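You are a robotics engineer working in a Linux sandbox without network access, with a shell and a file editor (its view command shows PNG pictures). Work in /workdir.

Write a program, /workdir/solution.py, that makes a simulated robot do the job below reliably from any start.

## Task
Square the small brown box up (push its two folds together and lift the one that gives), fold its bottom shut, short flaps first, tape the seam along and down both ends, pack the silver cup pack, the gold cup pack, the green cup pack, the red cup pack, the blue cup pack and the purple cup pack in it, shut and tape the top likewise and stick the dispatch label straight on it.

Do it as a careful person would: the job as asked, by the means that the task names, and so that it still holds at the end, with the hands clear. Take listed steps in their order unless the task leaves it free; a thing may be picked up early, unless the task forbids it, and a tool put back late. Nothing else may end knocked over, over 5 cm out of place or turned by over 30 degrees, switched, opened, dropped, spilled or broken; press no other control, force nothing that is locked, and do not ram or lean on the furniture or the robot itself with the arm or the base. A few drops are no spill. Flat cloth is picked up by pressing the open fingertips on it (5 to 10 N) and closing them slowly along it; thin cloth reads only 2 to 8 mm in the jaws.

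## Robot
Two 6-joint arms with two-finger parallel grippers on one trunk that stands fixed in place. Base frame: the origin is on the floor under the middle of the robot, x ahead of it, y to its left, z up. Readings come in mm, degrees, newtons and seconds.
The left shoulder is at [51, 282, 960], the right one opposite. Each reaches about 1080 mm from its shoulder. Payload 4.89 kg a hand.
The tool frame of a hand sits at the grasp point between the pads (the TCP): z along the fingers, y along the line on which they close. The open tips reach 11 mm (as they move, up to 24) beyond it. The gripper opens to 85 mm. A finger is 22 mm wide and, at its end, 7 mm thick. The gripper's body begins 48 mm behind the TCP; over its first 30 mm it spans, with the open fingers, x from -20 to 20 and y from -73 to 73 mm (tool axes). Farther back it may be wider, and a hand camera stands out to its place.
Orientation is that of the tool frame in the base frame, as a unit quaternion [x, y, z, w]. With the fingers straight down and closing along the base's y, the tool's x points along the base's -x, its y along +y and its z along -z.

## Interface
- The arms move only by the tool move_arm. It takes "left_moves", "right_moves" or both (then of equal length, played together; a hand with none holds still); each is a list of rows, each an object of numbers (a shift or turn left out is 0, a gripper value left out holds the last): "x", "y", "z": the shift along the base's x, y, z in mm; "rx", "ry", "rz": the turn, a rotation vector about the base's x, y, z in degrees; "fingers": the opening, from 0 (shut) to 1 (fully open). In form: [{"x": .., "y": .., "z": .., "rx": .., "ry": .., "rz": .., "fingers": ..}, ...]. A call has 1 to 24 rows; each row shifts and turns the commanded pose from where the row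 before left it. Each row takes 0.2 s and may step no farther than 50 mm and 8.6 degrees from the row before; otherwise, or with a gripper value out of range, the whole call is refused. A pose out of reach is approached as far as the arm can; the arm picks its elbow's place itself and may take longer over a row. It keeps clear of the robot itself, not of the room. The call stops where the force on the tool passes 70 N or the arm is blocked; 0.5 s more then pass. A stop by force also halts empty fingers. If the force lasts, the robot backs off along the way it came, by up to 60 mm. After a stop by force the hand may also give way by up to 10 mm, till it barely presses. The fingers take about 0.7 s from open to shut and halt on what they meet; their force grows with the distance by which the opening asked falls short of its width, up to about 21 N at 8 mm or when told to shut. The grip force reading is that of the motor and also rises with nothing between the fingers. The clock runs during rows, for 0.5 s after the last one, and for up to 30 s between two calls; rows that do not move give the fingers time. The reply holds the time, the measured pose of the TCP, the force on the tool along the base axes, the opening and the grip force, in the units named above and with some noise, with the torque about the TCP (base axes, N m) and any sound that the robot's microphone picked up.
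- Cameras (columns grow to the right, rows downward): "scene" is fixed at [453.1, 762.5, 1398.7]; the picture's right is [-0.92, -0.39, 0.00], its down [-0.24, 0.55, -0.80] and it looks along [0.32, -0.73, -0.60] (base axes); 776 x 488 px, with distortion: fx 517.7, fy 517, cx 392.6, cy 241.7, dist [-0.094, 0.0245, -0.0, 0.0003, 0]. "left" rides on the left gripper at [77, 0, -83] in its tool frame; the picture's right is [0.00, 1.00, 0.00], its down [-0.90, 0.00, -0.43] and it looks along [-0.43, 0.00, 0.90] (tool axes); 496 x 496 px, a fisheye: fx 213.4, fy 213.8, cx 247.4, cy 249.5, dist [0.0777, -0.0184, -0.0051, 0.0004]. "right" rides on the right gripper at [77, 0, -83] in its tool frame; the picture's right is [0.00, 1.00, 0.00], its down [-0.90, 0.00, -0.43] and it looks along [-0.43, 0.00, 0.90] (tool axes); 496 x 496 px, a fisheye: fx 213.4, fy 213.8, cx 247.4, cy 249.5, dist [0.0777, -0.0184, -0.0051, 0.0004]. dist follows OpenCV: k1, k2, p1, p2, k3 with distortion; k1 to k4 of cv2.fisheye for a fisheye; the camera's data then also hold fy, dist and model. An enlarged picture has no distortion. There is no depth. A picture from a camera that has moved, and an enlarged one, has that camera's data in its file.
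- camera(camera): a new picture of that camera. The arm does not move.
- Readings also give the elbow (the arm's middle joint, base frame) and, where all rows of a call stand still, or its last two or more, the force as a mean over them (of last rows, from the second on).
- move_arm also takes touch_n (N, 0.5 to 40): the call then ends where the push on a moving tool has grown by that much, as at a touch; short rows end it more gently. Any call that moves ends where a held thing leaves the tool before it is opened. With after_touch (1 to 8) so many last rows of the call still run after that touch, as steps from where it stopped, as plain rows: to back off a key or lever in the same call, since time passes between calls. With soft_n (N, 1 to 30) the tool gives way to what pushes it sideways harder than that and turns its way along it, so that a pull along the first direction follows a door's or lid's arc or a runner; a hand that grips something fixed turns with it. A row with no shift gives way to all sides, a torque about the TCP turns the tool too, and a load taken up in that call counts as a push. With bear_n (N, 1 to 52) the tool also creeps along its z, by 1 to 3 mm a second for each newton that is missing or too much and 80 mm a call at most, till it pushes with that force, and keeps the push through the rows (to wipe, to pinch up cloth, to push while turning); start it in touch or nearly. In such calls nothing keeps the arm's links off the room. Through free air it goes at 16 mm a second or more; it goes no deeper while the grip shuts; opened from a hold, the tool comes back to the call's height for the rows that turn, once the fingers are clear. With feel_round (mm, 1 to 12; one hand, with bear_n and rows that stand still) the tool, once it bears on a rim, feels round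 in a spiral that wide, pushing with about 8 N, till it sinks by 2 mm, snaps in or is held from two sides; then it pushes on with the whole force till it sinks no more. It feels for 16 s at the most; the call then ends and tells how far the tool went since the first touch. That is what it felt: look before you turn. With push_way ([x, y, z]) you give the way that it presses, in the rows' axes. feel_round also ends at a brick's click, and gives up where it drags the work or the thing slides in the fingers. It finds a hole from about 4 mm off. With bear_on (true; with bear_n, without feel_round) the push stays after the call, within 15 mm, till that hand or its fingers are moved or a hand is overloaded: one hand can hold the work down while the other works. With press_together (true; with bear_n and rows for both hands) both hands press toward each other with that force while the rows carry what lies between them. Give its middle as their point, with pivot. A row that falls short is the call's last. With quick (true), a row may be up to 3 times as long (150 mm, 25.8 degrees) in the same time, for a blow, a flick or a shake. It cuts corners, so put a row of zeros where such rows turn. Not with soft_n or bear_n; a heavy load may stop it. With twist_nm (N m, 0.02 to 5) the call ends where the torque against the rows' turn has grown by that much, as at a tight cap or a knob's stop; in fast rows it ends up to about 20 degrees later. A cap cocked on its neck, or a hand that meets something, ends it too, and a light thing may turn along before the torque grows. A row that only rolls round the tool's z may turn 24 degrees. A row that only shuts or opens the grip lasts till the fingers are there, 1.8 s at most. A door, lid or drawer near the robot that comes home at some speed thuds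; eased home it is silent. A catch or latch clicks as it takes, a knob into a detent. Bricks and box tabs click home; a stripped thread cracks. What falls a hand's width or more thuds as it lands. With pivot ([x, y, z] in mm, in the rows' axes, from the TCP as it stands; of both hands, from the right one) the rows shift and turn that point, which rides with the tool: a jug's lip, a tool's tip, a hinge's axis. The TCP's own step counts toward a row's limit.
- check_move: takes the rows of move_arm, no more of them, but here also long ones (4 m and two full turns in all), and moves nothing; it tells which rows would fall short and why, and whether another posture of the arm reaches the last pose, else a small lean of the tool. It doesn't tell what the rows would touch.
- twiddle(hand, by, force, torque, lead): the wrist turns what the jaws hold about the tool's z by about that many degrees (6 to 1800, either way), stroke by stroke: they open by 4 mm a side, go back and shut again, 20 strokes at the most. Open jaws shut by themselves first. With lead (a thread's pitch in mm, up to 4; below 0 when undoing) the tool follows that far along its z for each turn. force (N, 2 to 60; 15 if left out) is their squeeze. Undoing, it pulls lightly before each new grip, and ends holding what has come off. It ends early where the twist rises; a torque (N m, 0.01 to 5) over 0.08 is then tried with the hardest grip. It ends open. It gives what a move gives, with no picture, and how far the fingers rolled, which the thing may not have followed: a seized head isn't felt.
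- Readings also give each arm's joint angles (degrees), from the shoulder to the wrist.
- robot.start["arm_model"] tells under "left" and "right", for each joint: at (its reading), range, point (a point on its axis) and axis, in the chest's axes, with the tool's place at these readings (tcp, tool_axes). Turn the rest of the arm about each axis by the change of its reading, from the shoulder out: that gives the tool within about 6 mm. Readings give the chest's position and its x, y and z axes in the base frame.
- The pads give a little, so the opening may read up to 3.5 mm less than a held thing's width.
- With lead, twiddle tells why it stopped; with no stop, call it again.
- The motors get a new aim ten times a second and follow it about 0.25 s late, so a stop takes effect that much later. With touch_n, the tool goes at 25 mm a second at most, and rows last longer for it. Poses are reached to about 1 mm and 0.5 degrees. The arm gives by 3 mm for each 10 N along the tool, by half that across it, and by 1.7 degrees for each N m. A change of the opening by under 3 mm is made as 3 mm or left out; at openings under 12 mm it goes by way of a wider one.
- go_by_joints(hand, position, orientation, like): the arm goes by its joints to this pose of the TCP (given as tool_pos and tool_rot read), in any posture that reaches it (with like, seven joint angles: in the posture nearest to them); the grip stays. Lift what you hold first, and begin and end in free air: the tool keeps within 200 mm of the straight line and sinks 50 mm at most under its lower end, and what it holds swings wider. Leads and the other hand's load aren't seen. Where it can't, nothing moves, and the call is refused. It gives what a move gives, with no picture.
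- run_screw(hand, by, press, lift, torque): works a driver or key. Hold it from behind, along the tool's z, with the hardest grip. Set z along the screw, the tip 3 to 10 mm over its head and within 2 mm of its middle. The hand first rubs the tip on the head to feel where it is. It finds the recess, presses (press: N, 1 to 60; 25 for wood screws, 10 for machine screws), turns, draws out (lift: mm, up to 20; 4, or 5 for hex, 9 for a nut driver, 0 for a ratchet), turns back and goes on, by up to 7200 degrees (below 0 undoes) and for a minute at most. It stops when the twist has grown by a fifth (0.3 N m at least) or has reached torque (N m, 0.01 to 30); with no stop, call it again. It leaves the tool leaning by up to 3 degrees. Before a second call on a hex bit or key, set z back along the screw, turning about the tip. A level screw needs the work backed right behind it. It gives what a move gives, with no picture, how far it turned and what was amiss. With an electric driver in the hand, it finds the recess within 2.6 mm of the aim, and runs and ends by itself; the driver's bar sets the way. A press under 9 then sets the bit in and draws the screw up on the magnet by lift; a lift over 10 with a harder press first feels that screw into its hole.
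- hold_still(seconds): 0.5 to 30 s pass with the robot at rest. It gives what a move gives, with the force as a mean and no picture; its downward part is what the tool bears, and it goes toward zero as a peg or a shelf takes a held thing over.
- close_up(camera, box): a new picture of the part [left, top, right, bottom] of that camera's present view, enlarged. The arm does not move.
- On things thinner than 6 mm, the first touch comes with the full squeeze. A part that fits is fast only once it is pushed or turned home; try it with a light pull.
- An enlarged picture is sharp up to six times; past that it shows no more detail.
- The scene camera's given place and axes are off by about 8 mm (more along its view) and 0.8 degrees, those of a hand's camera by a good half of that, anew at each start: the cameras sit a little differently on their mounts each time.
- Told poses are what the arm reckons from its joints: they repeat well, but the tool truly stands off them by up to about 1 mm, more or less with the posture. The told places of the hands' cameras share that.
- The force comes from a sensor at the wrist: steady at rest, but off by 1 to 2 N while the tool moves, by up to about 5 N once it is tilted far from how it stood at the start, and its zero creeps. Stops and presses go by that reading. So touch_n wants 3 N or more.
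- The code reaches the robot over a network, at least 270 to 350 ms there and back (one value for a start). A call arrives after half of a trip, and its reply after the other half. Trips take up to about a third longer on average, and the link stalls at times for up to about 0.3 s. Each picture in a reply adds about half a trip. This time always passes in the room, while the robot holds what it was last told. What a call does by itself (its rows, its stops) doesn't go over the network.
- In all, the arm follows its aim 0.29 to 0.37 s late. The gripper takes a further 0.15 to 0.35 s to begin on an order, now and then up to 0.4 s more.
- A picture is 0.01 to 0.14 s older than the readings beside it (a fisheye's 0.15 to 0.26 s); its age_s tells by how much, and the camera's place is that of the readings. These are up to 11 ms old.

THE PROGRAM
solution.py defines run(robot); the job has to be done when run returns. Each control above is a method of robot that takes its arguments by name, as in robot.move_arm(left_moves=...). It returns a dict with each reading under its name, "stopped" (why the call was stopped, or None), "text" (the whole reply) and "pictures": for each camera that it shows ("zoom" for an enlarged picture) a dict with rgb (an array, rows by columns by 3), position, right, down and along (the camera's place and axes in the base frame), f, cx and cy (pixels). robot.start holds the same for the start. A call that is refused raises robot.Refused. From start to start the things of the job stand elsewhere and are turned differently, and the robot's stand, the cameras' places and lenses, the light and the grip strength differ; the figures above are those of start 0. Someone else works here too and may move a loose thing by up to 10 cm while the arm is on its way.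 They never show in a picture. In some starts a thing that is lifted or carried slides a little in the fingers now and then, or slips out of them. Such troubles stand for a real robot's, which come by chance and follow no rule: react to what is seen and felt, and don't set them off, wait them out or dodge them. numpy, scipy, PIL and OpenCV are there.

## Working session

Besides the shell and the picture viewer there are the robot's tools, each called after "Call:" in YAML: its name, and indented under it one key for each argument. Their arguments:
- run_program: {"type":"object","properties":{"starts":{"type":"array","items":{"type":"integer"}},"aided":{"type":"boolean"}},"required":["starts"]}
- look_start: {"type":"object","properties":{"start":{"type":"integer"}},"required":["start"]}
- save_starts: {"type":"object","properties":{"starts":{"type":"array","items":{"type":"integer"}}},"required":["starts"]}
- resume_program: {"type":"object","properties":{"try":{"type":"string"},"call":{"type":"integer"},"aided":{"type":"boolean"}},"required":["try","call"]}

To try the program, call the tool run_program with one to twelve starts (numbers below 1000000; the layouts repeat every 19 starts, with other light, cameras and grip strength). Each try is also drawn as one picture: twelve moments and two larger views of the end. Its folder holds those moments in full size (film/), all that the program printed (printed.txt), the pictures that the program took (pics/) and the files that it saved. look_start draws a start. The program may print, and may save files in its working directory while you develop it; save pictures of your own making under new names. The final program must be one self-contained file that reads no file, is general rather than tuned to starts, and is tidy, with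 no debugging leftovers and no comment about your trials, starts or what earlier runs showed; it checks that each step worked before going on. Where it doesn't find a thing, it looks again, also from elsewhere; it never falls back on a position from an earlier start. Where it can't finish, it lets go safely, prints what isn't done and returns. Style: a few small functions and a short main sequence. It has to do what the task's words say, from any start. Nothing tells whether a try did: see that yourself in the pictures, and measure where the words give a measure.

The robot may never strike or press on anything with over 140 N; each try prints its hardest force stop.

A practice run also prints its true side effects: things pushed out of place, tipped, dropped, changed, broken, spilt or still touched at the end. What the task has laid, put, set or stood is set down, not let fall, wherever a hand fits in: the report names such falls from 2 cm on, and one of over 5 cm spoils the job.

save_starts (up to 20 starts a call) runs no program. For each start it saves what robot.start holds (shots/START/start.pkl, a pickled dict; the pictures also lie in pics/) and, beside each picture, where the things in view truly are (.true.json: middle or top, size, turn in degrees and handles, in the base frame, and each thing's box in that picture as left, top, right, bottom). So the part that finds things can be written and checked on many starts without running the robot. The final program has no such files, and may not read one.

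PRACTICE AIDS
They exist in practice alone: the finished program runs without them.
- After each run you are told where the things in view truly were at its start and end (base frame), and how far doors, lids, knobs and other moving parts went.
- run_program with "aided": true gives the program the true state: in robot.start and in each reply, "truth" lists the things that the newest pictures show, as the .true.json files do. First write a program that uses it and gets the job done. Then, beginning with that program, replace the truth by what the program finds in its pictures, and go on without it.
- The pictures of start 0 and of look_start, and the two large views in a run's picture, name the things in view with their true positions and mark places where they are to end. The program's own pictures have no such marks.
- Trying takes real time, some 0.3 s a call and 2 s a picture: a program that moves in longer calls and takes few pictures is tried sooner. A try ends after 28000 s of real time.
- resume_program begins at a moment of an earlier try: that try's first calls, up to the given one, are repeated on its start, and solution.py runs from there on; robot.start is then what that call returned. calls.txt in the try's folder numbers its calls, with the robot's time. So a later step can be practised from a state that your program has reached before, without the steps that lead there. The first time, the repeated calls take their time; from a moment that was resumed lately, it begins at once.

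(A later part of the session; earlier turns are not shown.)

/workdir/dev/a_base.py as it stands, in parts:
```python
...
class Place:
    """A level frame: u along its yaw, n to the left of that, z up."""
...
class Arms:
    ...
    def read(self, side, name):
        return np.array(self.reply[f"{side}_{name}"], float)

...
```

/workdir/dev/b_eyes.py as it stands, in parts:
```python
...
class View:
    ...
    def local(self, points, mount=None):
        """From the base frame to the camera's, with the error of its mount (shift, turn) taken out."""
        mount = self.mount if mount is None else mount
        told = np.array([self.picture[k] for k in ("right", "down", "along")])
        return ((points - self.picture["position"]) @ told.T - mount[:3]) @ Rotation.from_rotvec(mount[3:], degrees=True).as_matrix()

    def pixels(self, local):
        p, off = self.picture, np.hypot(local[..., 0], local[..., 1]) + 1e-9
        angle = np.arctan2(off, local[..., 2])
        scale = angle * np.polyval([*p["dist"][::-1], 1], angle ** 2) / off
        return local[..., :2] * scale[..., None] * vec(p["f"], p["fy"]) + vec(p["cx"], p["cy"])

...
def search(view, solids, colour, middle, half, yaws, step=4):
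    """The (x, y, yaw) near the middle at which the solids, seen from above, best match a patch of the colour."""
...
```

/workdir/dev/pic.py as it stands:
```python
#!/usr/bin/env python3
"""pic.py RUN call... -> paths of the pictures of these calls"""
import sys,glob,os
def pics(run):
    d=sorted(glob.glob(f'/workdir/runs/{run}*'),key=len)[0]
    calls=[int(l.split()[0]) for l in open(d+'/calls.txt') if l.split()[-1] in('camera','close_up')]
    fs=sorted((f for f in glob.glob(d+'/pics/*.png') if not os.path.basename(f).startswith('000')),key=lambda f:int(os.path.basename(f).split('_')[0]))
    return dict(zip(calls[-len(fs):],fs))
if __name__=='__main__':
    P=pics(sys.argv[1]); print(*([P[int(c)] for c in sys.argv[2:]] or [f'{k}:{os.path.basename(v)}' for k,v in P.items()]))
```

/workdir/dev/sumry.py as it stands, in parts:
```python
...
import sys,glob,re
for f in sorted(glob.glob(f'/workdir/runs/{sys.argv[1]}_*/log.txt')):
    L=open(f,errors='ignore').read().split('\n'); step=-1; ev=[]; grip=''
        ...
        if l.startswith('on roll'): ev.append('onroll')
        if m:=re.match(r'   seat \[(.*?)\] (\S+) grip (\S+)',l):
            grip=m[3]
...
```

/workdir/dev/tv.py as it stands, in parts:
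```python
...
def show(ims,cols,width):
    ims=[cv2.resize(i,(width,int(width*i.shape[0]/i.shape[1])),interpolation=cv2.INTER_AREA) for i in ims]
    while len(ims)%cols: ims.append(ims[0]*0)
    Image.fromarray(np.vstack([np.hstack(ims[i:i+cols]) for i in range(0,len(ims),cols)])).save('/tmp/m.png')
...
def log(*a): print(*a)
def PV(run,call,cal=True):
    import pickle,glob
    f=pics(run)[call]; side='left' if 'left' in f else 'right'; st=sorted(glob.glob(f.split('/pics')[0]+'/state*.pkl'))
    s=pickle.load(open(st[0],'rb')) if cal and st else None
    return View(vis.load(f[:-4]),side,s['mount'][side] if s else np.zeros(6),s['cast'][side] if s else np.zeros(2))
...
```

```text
truly, at the start (base frame, mm): silver cup pack middle [791.0, -225.0, 774.0], turned 99.0 degrees; small brown box inside top [710.0, 265.0, 833.0], turned -93.0 degrees; gold cup pack middle [721.0, -80.0, 774.0], turned -94.0 degrees; green cup pack middle [901.0, -189.0, 774.0], turned -62.0 degrees; red cup pack middle [683.0, -179.0, 774.0], turned 69.0 degrees; blue cup pack middle [701.0, -282.0, 774.0], turned -15.0 degrees; purple cup pack middle [946.0, -273.0, 774.0], turned -161.0 degrees; dispatch label middle [1061.0, -137.0, 815.0], turned -87.0 degrees; small brown box left bottom flap middle [664.0, 307.0, 749.0], turned to 0.0 degrees (shut 90.0, open 0.0); small brown box left wall middle [757.0, 303.0, 749.0], turned to 2.0 degrees (shut 90.0, open 0.0); small brown box front bottom flap middle [659.0, 268.0, 742.0], turned to 0.0 degrees (shut 90.0, open 0.0); small brown box left top flap middle [849.0, 299.0, 749.0], turned to 0.0 degrees (shut 90.0, open 0.0); small brown box front top flap middle [851.0, 259.0, 742.0], turned to 0.0 degrees (shut 90.0, open 0.0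); small brown box back bottom flap middle [651.0, 88.0, 752.0], turned to 0.0 degrees (shut 90.0, open 0.0); small brown box back wall middle [747.0, 84.0, 752.0], turned to 178.0 degrees (shut 90.0, open 0.0); red tape gun middle [898.0, 518.0, 769.0], turned 5.0 degrees
truly, at the end (base frame, mm): small brown box middle [655.0, 223.0, 792.0], turned 36.0 degrees; dispatch label middle [683.0, 178.0, 845.0], turned -55.0 degrees; small brown box left top flap middle [639.0, 98.0, 839.0], turned to 89.9 degrees (shut 90.0, open 0.0); small brown box front top flap middle [682.0, 186.0, 843.0], turned to 90.2 degrees (shut 90.0, open 0.0); small brown box left wall middle [602.0, 72.0, 792.0], turned to 89.9 degrees (shut 90.0, open 0.0); small brown box back top flap middle [736.0, 111.0, 843.0], turned to 90.2 degrees (shut 90.0, open 0.0); small brown box right top flap middle [779.0, 199.0, 838.0], turned to 91.8 degrees (shut 90.0, open 0.0); small brown box back wall middle [762.0, 74.0, 792.0], turned to 90.1 degrees (shut 90.0, open 0.0)
truly, parts that move: small brown box left bottom flap turns from 90 (shut) to 0 (open) degrees: 0 at the start, -1.7 to 154.4 on the way, 90 at the end; small brown box left wall turns from 90 (shut) to 0 (open) degrees: 2 at the start, 2 to 135 on the way, 89.9 at the end; small brown box front bottom flap turns from 90 (shut) to 0 (open) degrees: 0 at the start, 0 to 90.4 on the way, 90.1 at the end; small brown box left top flap turns from 90 (shut) to 0 (open) degrees: 0 at the start, 0 to 104.2 on the way, 89.9 at the end; small brown box front top flap turns from 90 (shut) to 0 (open) degrees: 0 at the start, 0 to 90.4 on the way, 90.2 at the end; small brown box back bottom flap turns from 90 (shut) to 0 (open)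 degrees: 0 at the start, 0 to 90.4 on the way, 90 at the end; small brown box back wall turns from 90 (shut) to 0 (open) degrees: 178 at the start, 45 to 178 on the way, 90.1 at the end; small brown box right bottom flap turns from 90 (shut) to 0 (open) degrees: -0 at the start, -0.5 to 153.4 on the way, 89.7 at the end

start 130: the program ran to its end; ended at 1342 s after 636 calls; force stops 0; side effects: none; picture: runs/079_start130/film.png
truly, at the start (base frame, mm): small brown box middle [738.0, 287.0, 742.0], turned -73.0 degrees; silver cup pack middle [715.0, -165.0, 774.0], turned 147.0 degrees; small brown box inside top [696.0, 274.0, 833.0], turned -73.0 degrees; gold cup pack middle [743.0, -66.0, 774.0], turned -115.0 degrees; green cup pack middle [977.0, -238.0, 774.0], turned -76.0 degrees; red cup pack middle [837.0, -112.0, 774.0], turned -15.0 degrees; blue cup pack middle [639.0, -84.0, 774.0], turned -174.0 degrees; purple cup pack middle [830.0, -206.0, 774.0], turned -13.0 degrees; dispatch label middle [950.0, -127.0, 815.0], turned -82.0 degrees; small brown box left bottom flap middle [638.0, 298.0, 749.0], turned to 0.0 degrees (shut 90.0, open 0.0); small brown box front bottom flap middle [646.0, 258.0, 742.0], turned to 0.0 degrees (shut 90.0, open 0.0); small brown box back bottom flap middle [700.0, 86.0, 752.0], turned to 0.0 degrees (shut 90.0, open 0.0); small brown box left wall middle [726.0, 325.0, 749.0], turned to 2.0 degrees (shut 90.0, open 0.0); small brown box right bottom flap middle [715.0, 49.0, 745.0], turned to -0.0 degrees (shut 90.0, open 0.0); small brown box back wall middle [792.0, 115.0, 752.0], turned to 178.0 degrees (shut 90.0, open 0.0); small brown box left top flap middle [814.0,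 353.0, 749.0], turned to 0.0 degrees (shut 90.0, open 0.0)
truly, at the end (base frame, mm): small brown box middle [707.0, 255.0, 792.0], turned 4.0 degrees; gold cup pack middle [724.0, 217.0, 778.0], turned -105.0 degrees; red cup pack middle [632.0, 158.0, 781.0], turned 24.0 degrees; blue cup pack middle [700.0, -102.0, 774.0], turned -44.0 degrees; purple cup pack middle [653.0, 212.0, 781.0], turned -7.0 degrees; dispatch label middle [950.0, -127.0, 815.0], turned -82.0 degrees; small brown box front top flap middle [707.0, 255.0, 889.0], turned to 0.1 degrees (shut 90.0, open 0.0); small brown box back top flap middle [720.0, 71.0, 889.0], turned to -1.4 degrees (shut 90.0, open 0.0); small brown box left top flap middle [582.0, 155.0, 885.0], turned to 0.5 degrees (shut 90.0, open 0.0); small brown box back wall middle [720.0, 72.0, 792.0], turned to 90.5 degrees (shut 90.0, open 0.0); small brown box left wall middle [582.0, 154.0, 792.0], turned to 89.5 degrees (shut 90.0, open 0.0); small brown box right top flap middle [845.0, 172.0, 885.0], turned to 0.0 degrees (shut 90.0, open 0.0); small brown box left bottom flap middle [627.0, 158.0, 746.0], turned to 90.0 degrees (shut 90.0, open 0.0); red tape gun middle [800.0, 576.0, 769.0], turned 0.0 degrees
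truly, parts that move: small brown box left bottom flap turns from 90 (shut) to 0 (open) degrees: 0 at the start, -0.2 to 155.1 on the way, 90 at the end; small brown box front bottom flap turns from 90 (shut) to 0 (open) degrees: 0 at the start, 0 to 90.4 on the way, 90.2 at the end; small brown box back bottom flap turns from 90 (shut) to 0 (open) degrees: 0 at the start, 0 to 90.4 on the way, 90.2 at the end; small brown box left wall turns from 90 (shut) to 0 (open) degrees: 2 at the start, 2 to 135 on the way, 89.5 at the end; small brown box right bottom flap turns from 90 (shut) to 0 (open) degrees: -0 at the start, -0.8 to 155.5 on the way, 90 at the end; small brown box back wall turns from 90 (shut) to 0 (open) degrees: 178 at the start, 45 to 178 on the way, 90.5 at the end; small brown box left top flap turns from 90 (shut) to 0 (open) degrees: 0 at the start, 0 to 0.5 on the way, 0.5 at the end; small brown box front top flap turns from 90 (shut) to 0 (open) degrees: 0 at the start, 0 to 0.9 on the way, 0.1 at the end
Stopped, because the hand has no room at a fallen cup pack. Not done: pack the cup packs, fold the top shut, tape the top, stick the label on.

start 131: the program ran to its end; ended at 1575 s after 726 calls; force stops 0; side effects: none; picture: runs/079_start131/film.png
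truly, at the start (base frame, mm): silver cup pack middle [650.0, -120.0, 774.0], turned 17.0 degrees; small brown box inside top [725.0, 219.0, 833.0], turned -96.0 degrees; gold cup pack middle [743.0, -124.0, 774.0], turned 19.0 degrees; green cup pack middle [824.0, -280.0, 774.0], turned -86.0 degrees; red cup pack middle [644.0, -245.0, 774.0], turned 14.0 degrees; blue cup pack middle [737.0, -233.0, 774.0], turned 152.0 degrees; purple cup pack middle [838.0, -190.0, 774.0], turned 93.0 degrees; dispatch label middle [945.0, -146.0, 815.0], turned -88.0 degrees; small brown box front bottom flap middle [673.0, 225.0, 742.0], turned to 0.0 degrees (shut 90.0, open 0.0); small brown box left bottom flap middle [682.0, 264.0, 749.0], turned to 0.0 degrees (shut 90.0, open 0.0); small brown box back bottom flap middle [653.0, 46.0, 752.0], turned to 0.0 degrees (shut 90.0, open 0.0); small brown box left wall middle [774.0, 254.0, 749.0], turned to 2.0 degrees (shut 90.0, open 0.0); small brown box back wall middle [749.0, 35.0, 752.0], turned to 178.0 degrees (shut 90.0, open 0.0); small brown box front top flap middle [865.0, 203.0, 742.0], turned to 0.0 degrees (shut 90.0, open 0.0); small brown box left top flap middle [866.0, 243.0, 749.0], turned to 0.0 degrees (shut 90.0, open 0.0); small brown box back top flap middle [845.0, 24.0, 752.0], turned to 0.0 degrees (shut 90.0, open 0.0)
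truly, at the end (base frame, mm): small brown box middle [655.0, 222.0, 792.0], turned 37.0 degrees; dispatch label middle [685.0, 176.0, 845.0], turned -54.0 degrees; small brown box left top flap middle [640.0, 95.0, 839.0], turned to 89.8 degrees (shut 90.0, open 0.0); small brown box front top flap middle [682.0, 185.0, 843.0], turned to 90.0 degrees (shut 90.0, open 0.0); small brown box left wall middle [603.0, 69.0, 792.0], turned to 90.8 degrees (shut 90.0, open 0.0); small brown box back top flap middle [735.0, 110.0, 843.0], turned to 90.1 degrees (shut 90.0, open 0.0); small brown box right top flap middle [777.0, 200.0, 837.0], turned to 92.9 degrees (shut 90.0, open 0.0); small brown box back wall middle [762.0, 73.0, 792.0], turned to 89.2 degrees (shut 90.0, open 0.0); red tape gun middle [826.0, 536.0, 769.0], turned 7.0 degrees
truly, parts that move: small brown box front bottom flap turns from 90 (shut) to 0 (open) degrees: 0 at the start, 0 to 90.4 on the way, 90 at the end; small brown box left bottom flap turns from 90 (shut) to 0 (open) degrees: 0 at the start, -2.5 to 156.7 on the way, 89.7 at the end; small brown box back bottom flap turns from 90 (shut) to 0 (open) degrees: 0 at the start, 0 to 90.4 on the way, 90 at the end; small brown box left wall turns from 90 (shut) to 0 (open) degrees: 2 at the start, 2 to 135 on the way, 90.8 at the end; small brown box back wall turns from 90 (shut) to 0 (open) degrees: 178 at the start, 45 to 178 on the way, 89.2 at the end; small brown box front top flap turns from 90 (shut) to 0 (open) degrees: 0 at the start, -0.1 to 90.4 on the way, 90 at the end; small brown box left top flap turns from 90 (shut) to 0 (open) degrees: 0 at the start, 0 to 104.2 on the way, 89.8 at the end; small brown box back top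 flap turns from 90 (shut) to 0 (open) degrees: 0 at the start, 0 to 90.3 on the way, 90.1 at the end

start 132: the program ran to its end; ended at 1508 s after 711 calls; force stops 0; side effects: none; picture: runs/079_start132/film.png
truly, at the start (base frame, mm): small brown box middle [765.0, 340.0, 742.0], turned -90.0 degrees; silver cup pack middle [610.0, -33.0, 774.0], turned -158.0 degrees; small brown box inside top [720.0, 340.0, 833.0], turned -90.0 degrees; gold cup pack middle [745.0, -45.0, 774.0], turned -90.0 degrees; green cup pack middle [847.0, -21.0, 774.0], turned 43.0 degrees; red cup pack middle [684.0, -158.0, 774.0], turned -49.0 degrees; blue cup pack middle [767.0, -121.0, 774.0], turned 76.0 degrees; purple cup pack middle [840.0, -152.0, 774.0], turned 84.0 degrees; dispatch label middle [940.0, -80.0, 815.0], turned -90.0 degrees; small brown box front bottom flap middle [669.0, 340.0, 742.0], turned to 0.0 degrees (shut 90.0, open 0.0); small brown box left bottom flap middle [673.0, 380.0, 749.0], turned to 0.0 degrees (shut 90.0, open 0.0); small brown box back bottom flap middle [669.0, 160.0, 752.0], turned to 0.0 degrees (shut 90.0, open 0.0); small brown box left wall middle [765.0, 380.0, 749.0], turned to 2.0 degrees (shut 90.0, open 0.0); small brown box back wall middle [765.0, 160.0, 752.0], turned to 178.0 degrees (shut 90.0, open 0.0); small brown box left top flap middle [857.0, 380.0, 749.0], turned to 0.0 degrees (shut 90.0, open 0.0); small brown box front top flap middle [861.0, 340.0, 742.0], turned to 0.0 degrees (shut 90.0, open 0.0)
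truly, at the end (base frame, mm): small brown box middle [654.0, 225.0, 881.0], turned -143.0 degrees; silver cup pack middle [610.0, -33.0, 774.0], turned -158.0 degrees; small brown box inside top [710.0, 152.0, 926.0], turned -143.0 degrees; gold cup pack middle [745.0, -45.0, 774.0], turned -90.0 degrees; green cup pack middle [847.0, -21.0, 774.0], turned 43.0 degrees; red cup pack middle [684.0, -158.0, 774.0], turned -49.0 degrees; blue cup pack middle [767.0, -121.0, 774.0], turned 76.0 degrees; purple cup pack middle [840.0, -152.0, 774.0], turned 84.0 degrees; dispatch label middle [940.0, -80.0, 815.0], turned -90.0 degrees; small brown box right bottom flap middle [641.0, 99.0, 926.0], turned to 92.9 degrees (shut 90.0, open 0.0); small brown box right wall middle [605.0, 72.0, 881.0], turned to 89.8 degrees (shut 90.0, open 0.0); small brown box front bottom flap middle [682.0, 189.0, 933.0], turned to 89.4 degrees (shut 90.0, open 0.0); small brown box back bottom flap middle [737.0, 115.0, 932.0], turned to 90.4 degrees (shut 90.0, open 0.0); small brown box left bottom flap middle [778.0, 204.0, 925.0], turned to 94.5 degrees (shut 90.0, open 0.0); small brown box back wall middle [765.0, 79.0, 881.0], turned to 90.2 degrees (shut 90.0, open 0.0); small brown box right top flap middle [605.0, 72.0, 789.0], turned to 0.0 degrees (shut 90.0, open 0.0)
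truly, parts that move: small brown box front bottom flap turns from 90 (shut) to 0 (open) degrees: 0 at the start, 0 to 90.5 on the way, 89.4 at the end; small brown box left bottom flap turns from 90 (shut) to 0 (open) degrees: 0 at the start, -1.8 to 157.8 on the way, 94.5 at the end; small brown box back bottom flap turns from 90 (shut) to 0 (open) degrees: 0 at the start, 0 to 90.4 on the way, 90.4 at the end; small brown box left wall turns from 90 (shut) to 0 (open) degrees: 2 at the start, 2 to 135 on the way, 89.8 at the end; small brown box back wall turns from 90 (shut) to 0 (open) degrees: 178 at the start, 45 to 178 on the way, 90.2 at the end; small brown box left top flap turns from 90 (shut) to 0 (open) degrees: 0 at the start, 0 to 0 on the way, -0 at the end; small brown box front top flap turns from 90 (shut) to 0 (open) degrees: 0 at the start, 0 to 0.3 on the way, 0.3 at the end; small brown box back top flap turns from 90 (shut) to 0 (open) degrees: 0 at the start, 0 to 1.4 on the way, 1.4 at the end
Stopped, because the tape does not cover the seam. Not done: tape the bottom, turn the box over, pack the cup packs, fold the top shut, tape the top, stick the label on.

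start 133: the program ran to its end; ended at 1417 s after 654 calls; force stops 0; side effects: none; picture: runs/079_start133/film.png
truly, at the start (base frame, mm): small brown box middle [687.0, 269.0, 742.0], turned -75.0 degrees; silver cup pack middle [686.0, -85.0, 774.0], turned 174.0 degrees; small brown box inside top [644.0, 258.0, 833.0], turned -75.0 degrees; gold cup pack middle [975.0, -240.0, 774.0], turned 172.0 degrees; green cup pack middle [842.0, -99.0, 774.0], turned -93.0 degrees; red cup pack middle [664.0, -228.0, 774.0], turned -95.0 degrees; blue cup pack middle [749.0, -203.0, 774.0], turned -81.0 degrees; purple cup pack middle [829.0, -188.0, 774.0], turned -62.0 degrees; dispatch label middle [962.0, -104.0, 815.0], turned -86.0 degrees; small brown box front bottom flap middle [594.0, 245.0, 742.0], turned to 0.0 degrees (shut 90.0, open 0.0); small brown box left bottom flap middle [588.0, 284.0, 749.0], turned to 0.0 degrees (shut 90.0, open 0.0); small brown box back bottom flap middle [640.0, 71.0, 752.0], turned to 0.0 degrees (shut 90.0, open 0.0); small brown box left wall middle [677.0, 308.0, 749.0], turned to 2.0 degrees (shut 90.0, open 0.0); small brown box back wall middle [733.0, 95.0, 752.0], turned to 178.0 degrees (shut 90.0, open 0.0); small brown box front top flap middle [781.0, 294.0, 742.0], turned to 0.0 degrees (shut 90.0, open 0.0); small brown box left top flap middle [767.0, 332.0, 749.0], turned to 0.0 degrees (shut 90.0, open 0.0)
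truly, at the end (base frame, mm): small brown box middle [656.0, 224.0, 792.0], turned 37.0 degrees; dispatch label middle [684.0, 179.0, 845.0], turned -54.0 degrees; small brown box left top flap middle [641.0, 97.0, 839.0], turned to 89.9 degrees (shut 90.0, open 0.0); small brown box front top flap middle [683.0, 187.0, 843.0], turned to 90.0 degrees (shut 90.0, open 0.0); small brown box left wall middle [604.0, 71.0, 792.0], turned to 90.9 degrees (shut 90.0, open 0.0); small brown box back top flap middle [736.0, 111.0, 843.0], turned to 90.1 degrees (shut 90.0, open 0.0); small brown box right top flap middle [778.0, 201.0, 836.0], turned to 93.5 degrees (shut 90.0, open 0.0); small brown box back wall middle [763.0, 75.0, 792.0], turned to 89.1 degrees (shut 90.0, open 0.0); small brown box right wall middle [816.0, 228.0, 792.0], turned to 90.9 degrees (shut 90.0, open 0.0); red tape gun middle [805.0, 567.0, 769.0], turned -31.0 degrees
truly, parts that move: small brown box front bottom flap turns from 90 (shut) to 0 (open) degrees: 0 at the start, 0 to 90.4 on the way, 90 at the end; small brown box left bottom flap turns from 90 (shut) to 0 (open) degrees: 0 at the start, -1.4 to 157.8 on the way, 90 at the end; small brown box back bottom flap turns from 90 (shut) to 0 (open) degrees: 0 at the start, 0 to 90.4 on the way, 90 at the end; small brown box left wall turns from 90 (shut) to 0 (open) degrees: 2 at the start, 2 to 135 on the way, 90.9 at the end; small brown box back wall turns from 90 (shut) to 0 (open) degrees: 178 at the start, 45 to 178 on the way, 89.1 at the end; small brown box front top flap turns from 90 (shut) to 0 (open) degrees: 0 at the start, -0.2 to 90.4 on the way, 90 at the end; small brown box left top flap turns from 90 (shut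) to 0 (open) degrees: 0 at the start, 0 to 104.2 on the way, 89.9 at the end; small brown box back top flap turns from 90 (shut) to 0 (open) degrees: 0 at the start, 0 to 90.3 on the way, 90.1 at the end

start 134: the program ran to its end; ended at 1086 s after 506 calls; force stops 0; side effects: none; picture: runs/079_start134/film.png
truly, at the start (base frame, mm): small brown box middle [765.0, 290.0, 742.0], turned -90.0 degrees; silver cup pack middle [615.0, -101.0, 774.0], turned -43.0 degrees; small brown box inside top [720.0, 290.0, 833.0], turned -90.0 degrees; gold cup pack middle [734.0, -74.0, 774.0], turned -174.0 degrees; green cup pack middle [830.0, -95.0, 774.0], turned -81.0 degrees; red cup pack middle [652.0, -217.0, 774.0], turned -124.0 degrees; blue cup pack middle [813.0, -228.0, 774.0], turned 87.0 degrees; purple cup pack middle [910.0, -250.0, 774.0], turned -121.0 degrees; dispatch label middle [940.0, -130.0, 815.0], turned -90.0 degrees; small brown box back bottom flap middle [669.0, 110.0, 752.0], turned to 0.0 degrees (shut 90.0, open 0.0); small brown box front bottom flap middle [669.0, 290.0, 742.0], turned to 0.0 degrees (shut 90.0, open 0.0); small brown box left bottom flap middle [673.0, 330.0, 749.0], turned to 0.0 degrees (shut 90.0, open 0.0); small brown box back wall middle [765.0, 110.0, 752.0], turned to 178.0 degrees (shut 90.0, open 0.0); small brown box left wall middle [765.0, 330.0, 749.0], turned to 2.0 degrees (shut 90.0, open 0.0)
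truly, at the end (base frame, mm): small brown box middle [653.0, 220.0, 792.0], turned 37.0 degrees; dispatch label middle [679.0, 173.0, 845.0], turned -53.0 degrees; small brown box left top flap middle [639.0, 93.0, 839.0], turned to 90.0 degrees (shut 90.0, open 0.0); small brown box front top flap middle [680.0, 184.0, 843.0], turned to 90.2 degrees (shut 90.0, open 0.0); small brown box left wall middle [602.0, 66.0, 792.0], turned to 91.2 degrees (shut 90.0, open 0.0); small brown box back top flap middle [733.0, 108.0, 843.0], turned to 90.2 degrees (shut 90.0, open 0.0); small brown box right top flap middle [775.0, 198.0, 838.0], turned to 92.0 degrees (shut 90.0, open 0.0); small brown box back wall middle [761.0, 71.0, 792.0], turned to 88.8 degrees (shut 90.0, open 0.0); small brown box right wall middle [812.0, 225.0, 792.0], turned to 91.2 degrees (shut 90.0, open 0.0); red tape gun middle [787.0, 535.0, 769.0], turned -9.0 degrees
truly, parts that move: small brown box back bottom flap turns from 90 (shut) to 0 (open) degrees: 0 at the start, 0 to 90.4 on the way, 90 at the end; small brown box front bottom flap turns from 90 (shut) to 0 (open) degrees: 0 at the start, 0 to 90.4 on the way, 90 at the end; small brown box left bottom flap turns from 90 (shut) to 0 (open) degrees: 0 at the start, -1.9 to 154.3 on the way, 90 at the end; small brown box back wall turns from 90 (shut) to 0 (open) degrees: 178 at the start, 45 to 178 on the way, 88.8 at the end; small brown box left wall turns from 90 (shut) to 0 (open) degrees: 2 at the start, 2 to 135 on the way, 91.2 at the end; small brown box left top flap turns from 90 (shut) to 0 (open) degrees: 0 at the start, 0 to 104.2 on the way, 90 at the end; small brown box back top flap turns from 90 (shut) to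 0 (open) degrees: 0 at the start, -0.1 to 90.3 on the way, 90.2 at the end; small brown box front top flap turns from 90 (shut) to 0 (open) degrees: 0 at the start, 0 to 90.3 on the way, 90.2 at the end

start 135: the program ran to its end; ended at 1379 s after 662 calls; force stops 0; side effects: none; picture: runs/079_start135/film.png
truly, at the start (base frame, mm): small brown box middle [693.0, 362.0, 742.0], turned -85.0 degrees; silver cup pack middle [624.0, -11.0, 774.0], turned 15.0 degrees; small brown box inside top [649.0, 358.0, 833.0], turned -85.0 degrees; gold cup pack middle [708.0, -19.0, 774.0], turned -41.0 degrees; green cup pack middle [827.0, -28.0, 774.0], turned 57.0 degrees; red cup pack middle [611.0, -173.0, 774.0], turned 141.0 degrees; blue cup pack middle [721.0, -110.0, 774.0], turned 126.0 degrees; purple cup pack middle [811.0, -124.0, 774.0], turned -24.0 degrees; dispatch label middle [971.0, -72.0, 815.0], turned -70.0 degrees; small brown box left wall middle [690.0, 402.0, 749.0], turned to 2.0 degrees (shut 90.0, open 0.0); small brown box left top flap middle [782.0, 409.0, 749.0], turned to 0.0 degrees (shut 90.0, open 0.0); small brown box front top flap middle [789.0, 370.0, 742.0], turned to 0.0 degrees (shut 90.0, open 0.0); small brown box left bottom flap middle [598.0, 394.0, 749.0], turned to 0.0 degrees (shut 90.0, open 0.0); small brown box front bottom flap middle [597.0, 353.0, 742.0], turned to 0.0 degrees (shut 90.0, open 0.0); small brown box back wall middle [709.0, 182.0, 752.0], turned to 178.0 degrees (shut 90.0, open 0.0); small brown box back top flap middle [805.0, 191.0, 752.0], turned to 0.0 degrees (shut 90.0, open 0.0)
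truly, at the end (base frame, mm): small brown box middle [652.0, 222.0, 792.0], turned 36.0 degrees; dispatch label middle [678.0, 177.0, 845.0], turned -54.0 degrees; small brown box left top flap middle [636.0, 99.0, 839.0], turned to 89.9 degrees (shut 90.0, open 0.0); small brown box front top flap middle [678.0, 185.0, 843.0], turned to 90.1 degrees (shut 90.0, open 0.0); small brown box left wall middle [599.0, 71.0, 792.0], turned to 89.2 degrees (shut 90.0, open 0.0); small brown box back top flap middle [734.0, 112.0, 843.0], turned to 90.1 degrees (shut 90.0, open 0.0); small brown box right top flap middle [776.0, 198.0, 837.0], turned to 92.8 degrees (shut 90.0, open 0.0); small brown box back wall middle [761.0, 75.0, 792.0], turned to 90.8 degrees (shut 90.0, open 0.0)
truly, parts that move: small brown box left wall turns from 90 (shut) to 0 (open) degrees: 2 at the start, 2 to 135 on the way, 89.2 at the end; small brown box left top flap turns from 90 (shut) to 0 (open) degrees: 0 at the start, 0 to 104.2 on the way, 89.9 at the end; small brown box front top flap turns from 90 (shut) to 0 (open) degrees: 0 at the start, -0.2 to 90.5 on the way, 90.1 at the end; small brown box left bottom flap turns from 90 (shut) to 0 (open) degrees: 0 at the start, -0.5 to 157.2 on the way, 90 at the end; small brown box front bottom flap turns from 90 (shut) to 0 (open) degrees: 0 at the start, 0 to 90.4 on the way, 90 at the end; small brown box back wall turns from 90 (shut) to 0 (open) degrees: 178 at the start, 45 to 178 on the way, 90.8 at the end; small brown box back top flap turns from 90 (shut) to 0 (open) degrees: 0 at the start, -0.3 to 90.3 on the way, 90.1 at the end; small brown box back bottom flap turns from 90 (shut) to 0 (open) degrees: 0 at the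 start, 0 to 90.4 on the way, 90 at the end

start 136: the program ran to its end; ended at 2018 s after 967 calls; force stops 0; side effects: none; picture: runs/079_start136/film.png
truly, at the start (base frame, mm): silver cup pack middle [612.0, -75.0, 774.0], turned -142.0 degrees; small brown box inside top [720.0, 290.0, 833.0], turned -90.0 degrees; gold cup pack middle [745.0, -95.0, 774.0], turned -90.0 degrees; green cup pack middle [824.0, -76.0, 774.0], turned 84.0 degrees; red cup pack middle [670.0, -216.0, 774.0], turned -145.0 degrees; blue cup pack middle [913.0, -230.0, 774.0], turned -174.0 degrees; purple cup pack middle [777.0, -171.0, 774.0], turned -98.0 degrees; dispatch label middle [940.0, -130.0, 815.0], turned -90.0 degrees; small brown box left bottom flap middle [673.0, 330.0, 749.0], turned to 0.0 degrees (shut 90.0, open 0.0); small brown box left wall middle [765.0, 330.0, 749.0], turned to 2.0 degrees (shut 90.0, open 0.0); small brown box front bottom flap middle [669.0, 290.0, 742.0], turned to 0.0 degrees (shut 90.0, open 0.0); red tape gun middle [789.0, 542.0, 769.0], turned -10.0 degrees; small brown box left top flap middle [857.0, 330.0, 749.0], turned to 0.0 degrees (shut 90.0, open 0.0); small brown box front top flap middle [861.0, 290.0, 742.0], turned to 0.0 degrees (shut 90.0, open 0.0); small brown box back bottom flap middle [669.0, 110.0, 752.0], turned to 0.0 degrees (shut 90.0, open 0.0); small brown box back wall middle [765.0, 110.0, 752.0], turned to 178.0 degrees (shut 90.0, open 0.0)
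truly, at the end (base frame, mm): small brown box middle [653.0, 221.0, 792.0], turned 37.0 degrees; dispatch label middle [682.0, 176.0, 845.0], turned -54.0 degrees; small brown box left top flap middle [639.0, 95.0, 839.0], turned to 89.9 degrees (shut 90.0, open 0.0); small brown box front top flap middle [681.0, 184.0, 843.0], turned to 90.2 degrees (shut 90.0, open 0.0); small brown box left wall middle [603.0, 68.0, 792.0], turned to 90.1 degrees (shut 90.0, open 0.0); small brown box back top flap middle [736.0, 110.0, 843.0], turned to 90.2 degrees (shut 90.0, open 0.0); small brown box right top flap middle [777.0, 199.0, 836.0], turned to 94.0 degrees (shut 90.0, open 0.0); small brown box back wall middle [763.0, 74.0, 792.0], turned to 89.9 degrees (shut 90.0, open 0.0); red tape gun middle [788.0, 540.0, 769.0], turned -10.0 degrees
truly, parts that move: small brown box left bottom flap turns from 90 (shut) to 0 (open) degrees: 0 at the start, -0.8 to 156.1 on the way, 90 at the end; small brown box left wall turns from 90 (shut) to 0 (open) degrees: 2 at the start, 2 to 135 on the way, 90.1 at the end; small brown box front bottom flap turns from 90 (shut) to 0 (open) degrees: 0 at the start, 0 to 90.4 on the way, 90 at the end; small brown box left top flap turns from 90 (shut) to 0 (open) degrees: 0 at the start, 0 to 104.2 on the way, 89.9 at the end; small brown box front top flap turns from 90 (shut) to 0 (open) degrees: 0 at the start, 0 to 90.5 on the way, 90.2 at the end; small brown box back bottom flap turns from 90 (shut) to 0 (open) degrees: 0 at the start, 0 to 90.5 on the way, 90 at the end; small brown box back wall turns from 90 (shut) to 0 (open) degrees: 178 at the start, 45 to 178 on the way, 89.9 at the end; small brown box right bottom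 flap turns from 90 (shut) to 0 (open) degrees: -0 at the start, -0.6 to 154.6 on the way, 89.7 at the end

start 137: the program ran to its end; ended at 1102 s after 517 calls; force stops 0; side effects: none; picture: runs/079_start137/film.png
truly, at the start (base frame, mm): silver cup pack middle [676.0, -17.0, 774.0], turned 63.0 degrees; small brown box inside top [718.0, 320.0, 833.0], turned -95.0 degrees; gold cup pack middle [778.0, -77.0, 774.0], turned 128.0 degrees; green cup pack middle [902.0, -61.0, 774.0], turned 72.0 degrees; red cup pack middle [680.0, -104.0, 774.0], turned -158.0 degrees; blue cup pack middle [709.0, -189.0, 774.0], turned 58.0 degrees; purple cup pack middle [873.0, -148.0, 774.0], turned -121.0 degrees; dispatch label middle [1044.0, -36.0, 815.0], turned -115.0 degrees; small brown box left bottom flap middle [674.0, 364.0, 749.0], turned to 0.0 degrees (shut 90.0, open 0.0); small brown box front bottom flap middle [667.0, 325.0, 742.0], turned to 0.0 degrees (shut 90.0, open 0.0); small brown box left wall middle [766.0, 356.0, 749.0], turned to 2.0 degrees (shut 90.0, open 0.0); small brown box back bottom flap middle [650.0, 145.0, 752.0], turned to 0.0 degrees (shut 90.0, open 0.0); small brown box back wall middle [746.0, 137.0, 752.0], turned to 178.0 degrees (shut 90.0, open 0.0); small brown box left top flap middle [858.0, 348.0, 749.0], turned to 0.0 degrees (shut 90.0, open 0.0); small brown box front top flap middle [859.0, 307.0, 742.0], turned to 0.0 degrees (shut 90.0, open 0.0); small brown box back top flap middle [842.0, 128.0, 752.0], turned to 0.0 degrees (shut 90.0, open 0.0)
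truly, at the end (base frame, mm): small brown box middle [648.0, 218.0, 792.0], turned 36.0 degrees; dispatch label middle [674.0, 172.0, 845.0], turned -55.0 degrees; small brown box left top flap middle [634.0, 96.0, 839.0], turned to 89.9 degrees (shut 90.0, open 0.0); small brown box front top flap middle [675.0, 181.0, 843.0], turned to 90.2 degrees (shut 90.0, open 0.0); small brown box left wall middle [597.0, 68.0, 792.0], turned to 88.3 degrees (shut 90.0, open 0.0); small brown box back top flap middle [733.0, 110.0, 843.0], turned to 90.2 degrees (shut 90.0, open 0.0); small brown box right top flap middle [775.0, 195.0, 837.0], turned to 92.5 degrees (shut 90.0, open 0.0); small brown box back wall middle [760.0, 73.0, 792.0], turned to 91.7 degrees (shut 90.0, open 0.0); small brown box right wall middle [811.0, 223.0, 792.0], turned to 88.3 degrees (shut 90.0, open 0.0)
truly, parts that move: small brown box left bottom flap turns from 90 (shut) to 0 (open) degrees: 0 at the start, 0 to 152.3 on the way, 90 at the end; small brown box front bottom flap turns from 90 (shut) to 0 (open) degrees: 0 at the start, 0 to 90.3 on the way, 90 at the end; small brown box left wall turns from 90 (shut) to 0 (open) degrees: 2 at the start, 2 to 135 on the way, 88.3 at the end; small brown box back bottom flap turns from 90 (shut) to 0 (open) degrees: 0 at the start, 0 to 90.4 on the way, 90 at the end; small brown box back wall turns from 90 (shut) to 0 (open) degrees: 178 at the start, 45 to 178 on the way, 91.7 at the end; small brown box left top flap turns from 90 (shut) to 0 (open) degrees: 0 at the start, 0 to 104.5 on the way, 89.9 at the end; small brown box front top flap turns from 90 (shut) to 0 (open) degrees: 0 at the start, -0.5 to 90.5 on the way, 90.2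 at the end; small brown box back top flap turns from 90 (shut) to 0 (open) degrees: 0 at the start, -0.2 to 90.3 on the way, 90.2 at the end
```

```bash
cd /workdir/dev; python3 sumry.py 079 | cut -c1-420; for s in 106 119 129 130 131 132 133 134 135 136 137; do echo == $s; grep -h "^   tape \[\|SLIP\|^== STEP [37]" /workdir/runs/079_start$s/log.txt | awk '{ if ($1=="tape" && NF>8) {m=999; gsub(/\[|\]/," "); for(i=2;i<=NF;i++) if ($i+0<m) m=$i+0; printf "R%d ", m} else if ($1=="tape") {gsub(/ +/," "); printf "%s ", $0} else if ($1=="SLIP") printf "SLIP "; else printf "| " }'; echo; done
```

```text
start106 20.6 r L
start119 43.5 r 5:slip400 5:slip424 stray0.88 stray0.86 7:seat0.14 7:locate red=0.48 7:locate red=0.6 7:locate red=0.55 L
start127 25.3 r 3:slip135 3:locate red=0.0 3:locate red=0.27 3:locate red=0.28 3:locate red=0.39 3:locate red=0.52 3:locate red=0.37 TROUBLE the tape gun is not to be seen
start129 39.5 r L
start130 36.3 r r close0.22 5:slip373 stray0.81 stray0.81 stray0.74 stray0.96 stray0.93 stray0.92 stray0.94 stray0.95 stray0.92 stray0.97 stray0.94 stray0.95 stand0.23 stray0.95 stray0.94 stray0.95 stray0.92 stray0.48 stray0.57 stray0.48 stray0.85 stray0.48 TROUBLE the hand has no room at a fallen cup pack
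start131 26.8 r 5:slip403 7:seat0.55 L
start132 33.2 r TROUBLE the tape does not cover the seam
start133 29.9 r 7:seat0.58 L
start134 23.5 r L
start135 44.7 r 5:slip392 set20 L
start136 39.3 r 5:slip689 close0.24 L
start137 31.1 r 5:slip230 5:slip231 5:slip252 5:slip312 set20 5:slip332 5:slip333 5:slip334 5:slip335 5:slip336 L
== 106
|  tape [40. 17. 19. 21.] R28 |  tape [42. 24. 24. 22.] R43 
== 119
|  tape [42. 23. 24. 2.]  tape [40. 23. 24. 2.]  tape [41. 25. 24. 25.] R26 | SLIP  tape [44. 26. 26. 4.]  tape [46. 24. 27. 4.]  tape [44. 28. 26. 8.] R44 
== 129
|  tape [42. 22. 25. 27.] R28 |  tape [43. 26. 25. 26.] R46 
== 130
| SLIP  tape [42. 21. 23. 24.] R26 
== 131
|  tape [ 3. 24. 24. 27.]  tape [43. 24. 23. 22.] R26 |  tape [42. 23. 23. 5.]  tape [43. 23. 22. 5.]  tape [42. 23. 23. 26.] R41 
== 132
|  tape [41. 17. 16. 1.]  tape [41. 17. 15. 0.]  tape [41. 16. 15. -1.]  tape [42. 16. 15. 0.]  tape [42. 17. 16. 0.]  tape [40. 17. 17. 0.]  tape [42. 18. 16. 2.]  tape [41. 19. 16. 0.] 
== 133
|  tape [40. 23. 23. 27.] R28 |  tape [41. 26. 25. 4.]  tape [40. 25. 24. 5.]  tape [40. 25. 25. 27.] R44 
== 134
|  tape [41. 23. 24. 29.] R28 |  tape [44. 26. 25. 24.] R45 
== 135
|  tape [41. 21. 20. 1.]  tape [41. 22. 23. 24.] R33 |  tape [42. 28. 27. 5.]  tape [42. 27. 27. 30.] R48 
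== 136
|  tape [40. 24. 22. 1.]  tape [39. 23. 23. 1.]  tape [40. 23. 22. 1.]  tape [40. 22. 22. 2.]  tape [39. 23. 21. 1.]  tape [39. 24. 22. 1.]  tape [40. 23. 22. 27.] R30 |  tape [40. 27. 27. 28.] R45 
== 137
|  tape [44. 21. 23. 28.] R29 |  tape [44. 26. 27. 29.] R46 
```

```bash
cd /workdir/dev; cat > farleg.py <<'E'
"""farleg.py NNN [starts]: unrolled far end of the seam from each tape check"""
from tv import *
import glob,re,pickle
tiles=[]
for d in sorted(glob.glob(f'/workdir/runs/{sys.argv[1]}_*')):
    run=d.split('/')[-1]
    if sys.argv[2:] and run[9:] not in sys.argv[2:]: continue
    L=open(d+'/log.txt').read().split('\n'); P=pics(run); k=0
    for i,l in enumerate(L):
        if l.startswith('== STEP'): z=932 if l.split()[2]=='3' else 843
        if l.startswith('   box standing'): b=[float(x) for x in re.search(r'\[(.*?)\]',l)[1].split()]
        if m:=re.search(r'#(\d+)',l): n=int(m[1])
        if l.startswith('   tape [') and len(l)<32:
            c=min(c for c in P if c>n and 'left' in P[c] and c>n+1) if 'T#' in L[i-1] else None
            box=Place(b[0],b[1],z,b[2]); v=PV(run,c)
            nn,s=np.meshgrid(np.arange(-45,45,.75),np.arange(85,225,.75))
            pts=np.dstack([np.minimum(s,133.6),nn,np.minimum(3,3-(s-133.6))])
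            im=cv2.remap(np.asarray(v.picture['rgb']),v.pixels(v.local(box.origin+pts@box.R.T)).astype(np.float32),None,cv2.INTER_LINEAR)
            im=np.clip(im*1.5,0,255).astype(np.uint8)
            for t in range(0,90,10): y=int((133.6+t-85)/.75); cv2.line(im,(0,y),(6 if t%50 else 12,y),(255,255,255))
            k+=1; cv2.putText(im,f'{run[9:]}:{z}:{k}',(2,10),0,.4,(0,255,0)); tiles.append(im)
show(tiles,11,120)
E
./py farleg.py 079
```

```text
(no output)
```

View /tmp/m.png

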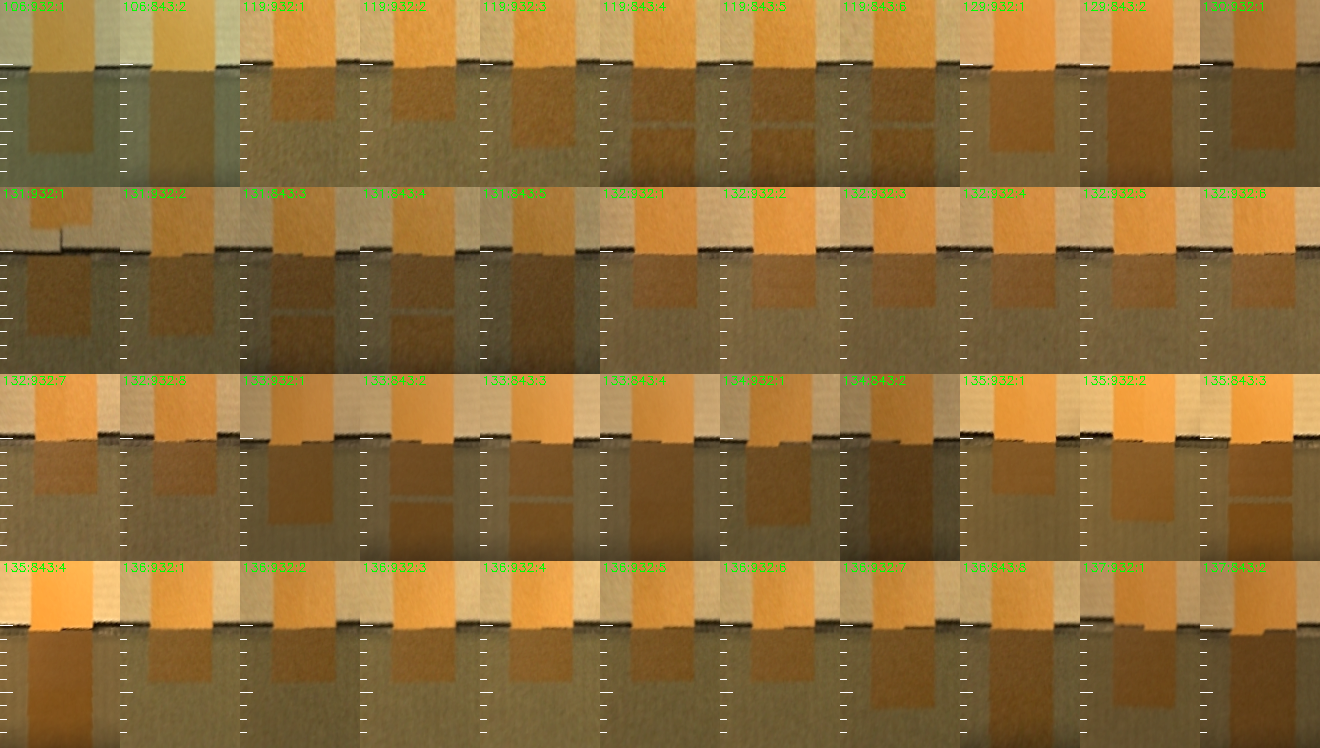

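```bash
cd /workdir/runs; f=079_start131/log.txt; a=$(grep -n "STEP 3" $f | cut -d: -f1); sed -n "$a,+48p" $f | grep -v "T#" | cut -c1-150; for s in 106 119 129 131 132 133 134 135 136 137; do echo "== $s"; grep -h -A0 "^roll \[1[23][0-9]\.*[0-9]* *-[0-9.]* *35\|^   tape \[.\{12,18\}$" 079_start$s/log.txt | cut -c1-90 | grep -v "\-14" | sed 's/#.*| l//' | paste - - | head -4; done
```

```text
== STEP 3 tape the bottom #123 t=274
   locate red [730.  506.5   5.9] 1.0
   locate red [729.4 506.6   6. ] 1.0
   seat [-0.1 -0.5 -1.5 -0.1 -0.5] 0.86 grip 26.5 true h[1.1 0.5 0.3] c[ 0.8 -0.6  0.4] swing 0.0
tipped #134 t=295 | l e[-0.3  0.2  1. ] F[3.6,-5.8,2.5] w21.9
   seat [-0.7  0.5  0.2 -0.2 -2.3] 0.94 grip 26.5 true h[ 0.3 -0.2 -0.4] c[ 0.5 -0.6  0.7] swing 0.7
roll [-158  -40  110] #140 t=310 | l e[0.2 0.1 0.3] F[3.7,-3.6,-1.7] w21.9
   seat [-1.1  0.6  0.4 -0.1 -2.4] 0.94 grip 26.9 true h[ 0.8  0.3 -0.6] c[ 1.1 -0.   0.1] swing 0.5
   feel -3 2.5
   ! #147 move_arm 319.7 heard: rip
   feel 0 4.7
roll [-133.1  -36.   110. ] #150 t=324 | l e[-1.2 -0.1 -0.6] F[0.2,-7.5,-3.1] w22.5
   ! #151 move_arm 327.6 heard: rip
roll [-136.1   18.   110. ] #151 t=328 | l e[-0.1  0.5  0.3] F[3.9,-4.2,-2.4] w21.9
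roll [-122   21  108] #152 t=329 | l e[-0.3 -0.  -0. ] F[4.3,-3.0,-2.9] w21.9
   seat [-1.4  0.8  0.1 -0.9 -2.1] 0.93 grip 26.8 true h[ 1.1 -1.2 -0.6] c[ 1.5  0.2 -0.3] swing 0.2
   feel -3 2.5
   ! #159 move_arm 338.2 heard: rip
   feel 0 6.5
   ! #162 move_arm 343.1 heard: rip
roll [-100.     8.3  105. ] #162 t=343 | l e[-0.4  0.2  1.9] F[3.2,-4.2,4.8] w21.9
   ! #165 move_arm 354.1 heard: rip, rip, rip
   ! #166 move_arm 359.0 heard: rip, rip
roll [120.    8.3  42. ] #166 t=359 | l e[-0.7 -1.2  0.4] F[3.8,-4.7,0.7] w21.9
roll [150   2  35] #167 t=363 | l e[-1.  -1.4  0.3] F[4.4,-3.9,-0.9] w21.9
roll [151 -14  35] #168 t=365 | l e[-0.6 -1.6 -0.1] F[4.6,-4.1,0.7] w21.9
   seat [-0.6  2.4  0.1 -0.5 -1.9] 0.94 grip 27.3 true h[ 0.5 -0.4 -1.6] c[0.7 0.1 1.2] swing 1.7
   ! #173 move_arm 371.1 heard: snap, rip
   feel -3 5.8
   ! #175 move_arm 373.7 heard: rip
roll [135.8 -33.8  35. ] #176 t=376 | l e[1.3 1.6 1.7] F[9.2,0.2,1.0] w22.8
   ! #177 move_arm 380.2 heard: rip, snap
roll [136.8 -33.8  50. ] #177 t=380 | l e[1.7 1.1 0.4] F[9.4,0.2,-2.5] w22.8
laid True #183 t=403 | l e[ 0.8 -0.7  0.3] F[1.9,-0.4,-1.3] w21.9
   box standing_shape [705.1 151.5  37.8 190.3] 0.92
   tape [ 3. 24. 24. 27.]
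   locate red [730.6 505.8   6.3] 1.0
   locate red [730.  505.9   6.4] 1.0
   seat [-0.4 -0.3 -1.5 -0.6 -0.1] 0.9 grip 26.4 true h[ 1.  -0.3 -0. ] c[ 1.   0.4 -0.1] swing -0.0
tipped #208 t=455 | l e[-0.3 -0.9  0.8] F[5.0,-5.9,4.2] w21.9
   seat [-1.   0.5 -0.  -0.4 -2.1] 0.95 grip 26.6 true h[ 1.  -0.7 -0.7] c[0.9 0.  0.2] swing 0.5
roll [-158  -40  110] #214 t=470 | l e[0.2 0.7 0.5] F[3.9,-5.2,-1.7] w21.9
   seat [-1.2  0.7  0.2 -0.1 -2.6] 0.93 grip 26.9 true h[ 1.1  0.4 -0.4] c[0.4 0.1 0. ] swing 0.3
   feel -3 2.0
   ! #221 move_arm 479.8 heard: rip
   feel 0 3.4
== 106
roll [134.1 -32.1  35. ]  e[1.2 1.3 0.2] F[2.5,4.4,-1.8] w23.7	--
   tape [40. 17. 19. 21.]	--
roll [133.6 -31.6  35. ]  e[ 0.5  2.  -0. ] F[2.6,5.0,-1.8] w23.7	--
   tape [42. 24. 24. 22.]	
== 119
roll [135.2 -33.2  35. ]  e[1.5 2.6 1.4] F[4.5,4.3,-2.3] w22.4	--
   tape [42. 23. 24.  2.]	--
roll [136.5 -34.5  35. ]  e[0.5 2.5 2. ] F[4.4,4.2,-2.6] w22.4	--
   tape [40. 23. 24.  2.]	--
== 129
roll [137.6 -35.6  35. ]  e[1.5 2.7 1.9] F[3.8,4.8,-3.0] w22.6	--
roll [138.6 -35.6  50. ]  e[0.5 2.8 0.5] F[4.4,5.1,-6.3] w22.9	--
   tape [42. 22. 25. 27.]	--
roll [137.4 -35.4  35. ]  e[0.8 1.7 1. ] F[4.4,5.4,-3.6] w22.6	--
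== 131
roll [135.8 -33.8  35. ]  e[1.3 1.6 1.7] F[9.2,0.2,1.0] w22.8	--
   tape [ 3. 24. 24. 27.]	--
roll [136.4 -34.4  35. ]  e[0.9 2.3 0.3] F[8.9,-0.6,0.1] w22.8	--
   tape [43. 24. 23. 22.]	--
== 132
roll [136.1 -34.1  35. ]  e[2.2 2.1 1.8] F[6.2,0.6,-5.8] w22.3	--
   tape [41. 17. 16.  1.]	--
roll [133.8 -31.8  35. ]  e[1.7 2.5 1.5] F[6.1,0.7,-5.2] w22.3	--
   tape [41. 17. 15.  0.]	--
== 133
roll [135.2 -33.2  35. ]  e[1.  2.8 0.9] F[6.1,4.7,-3.1] w22.3	--
   tape [40. 23. 23. 27.]	--
roll [133.7 -31.7  35. ]  e[1.8 1.6 1.5] F[6.9,4.5,-4.0] w22.3	--
   tape [41. 26. 25.  4.]	--
== 134
roll [135.8 -33.8  35. ]  e[1.2 1.1 0.7] F[3.9,2.6,-6.0] w23.1	--
   tape [41. 23. 24. 29.]	--
roll [135. -33.  35.]  e[0.2 0.2 0.4] F[4.5,1.8,-6.0] w23.1	--
   tape [44. 26. 25. 24.]	
== 135
roll [135.2 -33.2  35. ]  e[0.7 2.1 0.9] F[8.4,3.1,-6.7] w22.4	--
   tape [41. 21. 20.  1.]	--
roll [135.7 -33.7  35. ]  e[1.4 2.  1.5] F[7.3,2.3,-6.3] w22.4	--
   tape [41. 22. 23. 24.]	--
== 136
roll [135. -33.  35.]  e[0.9 2.1 0.8] F[8.0,3.4,-2.2] w22.4	--
   tape [40. 24. 22.  1.]	--
roll [133.7 -31.7  35. ]  e[1.3 1.8 0.2] F[7.3,2.5,-2.6] w22.4	--
   tape [39. 23. 23.  1.]	--
== 137
roll [135. -33.  35.]  e[0.6 1.1 0.7] F[7.1,4.1,-1.8] w22.4	--
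   tape [44. 21. 23. 28.]	--
roll [138.8 -36.8  35. ]  e[1.5 2.3 0.9] F[7.0,4.8,-1.4] w22.7	--
   tape [44. 26. 27. 29.]	
```

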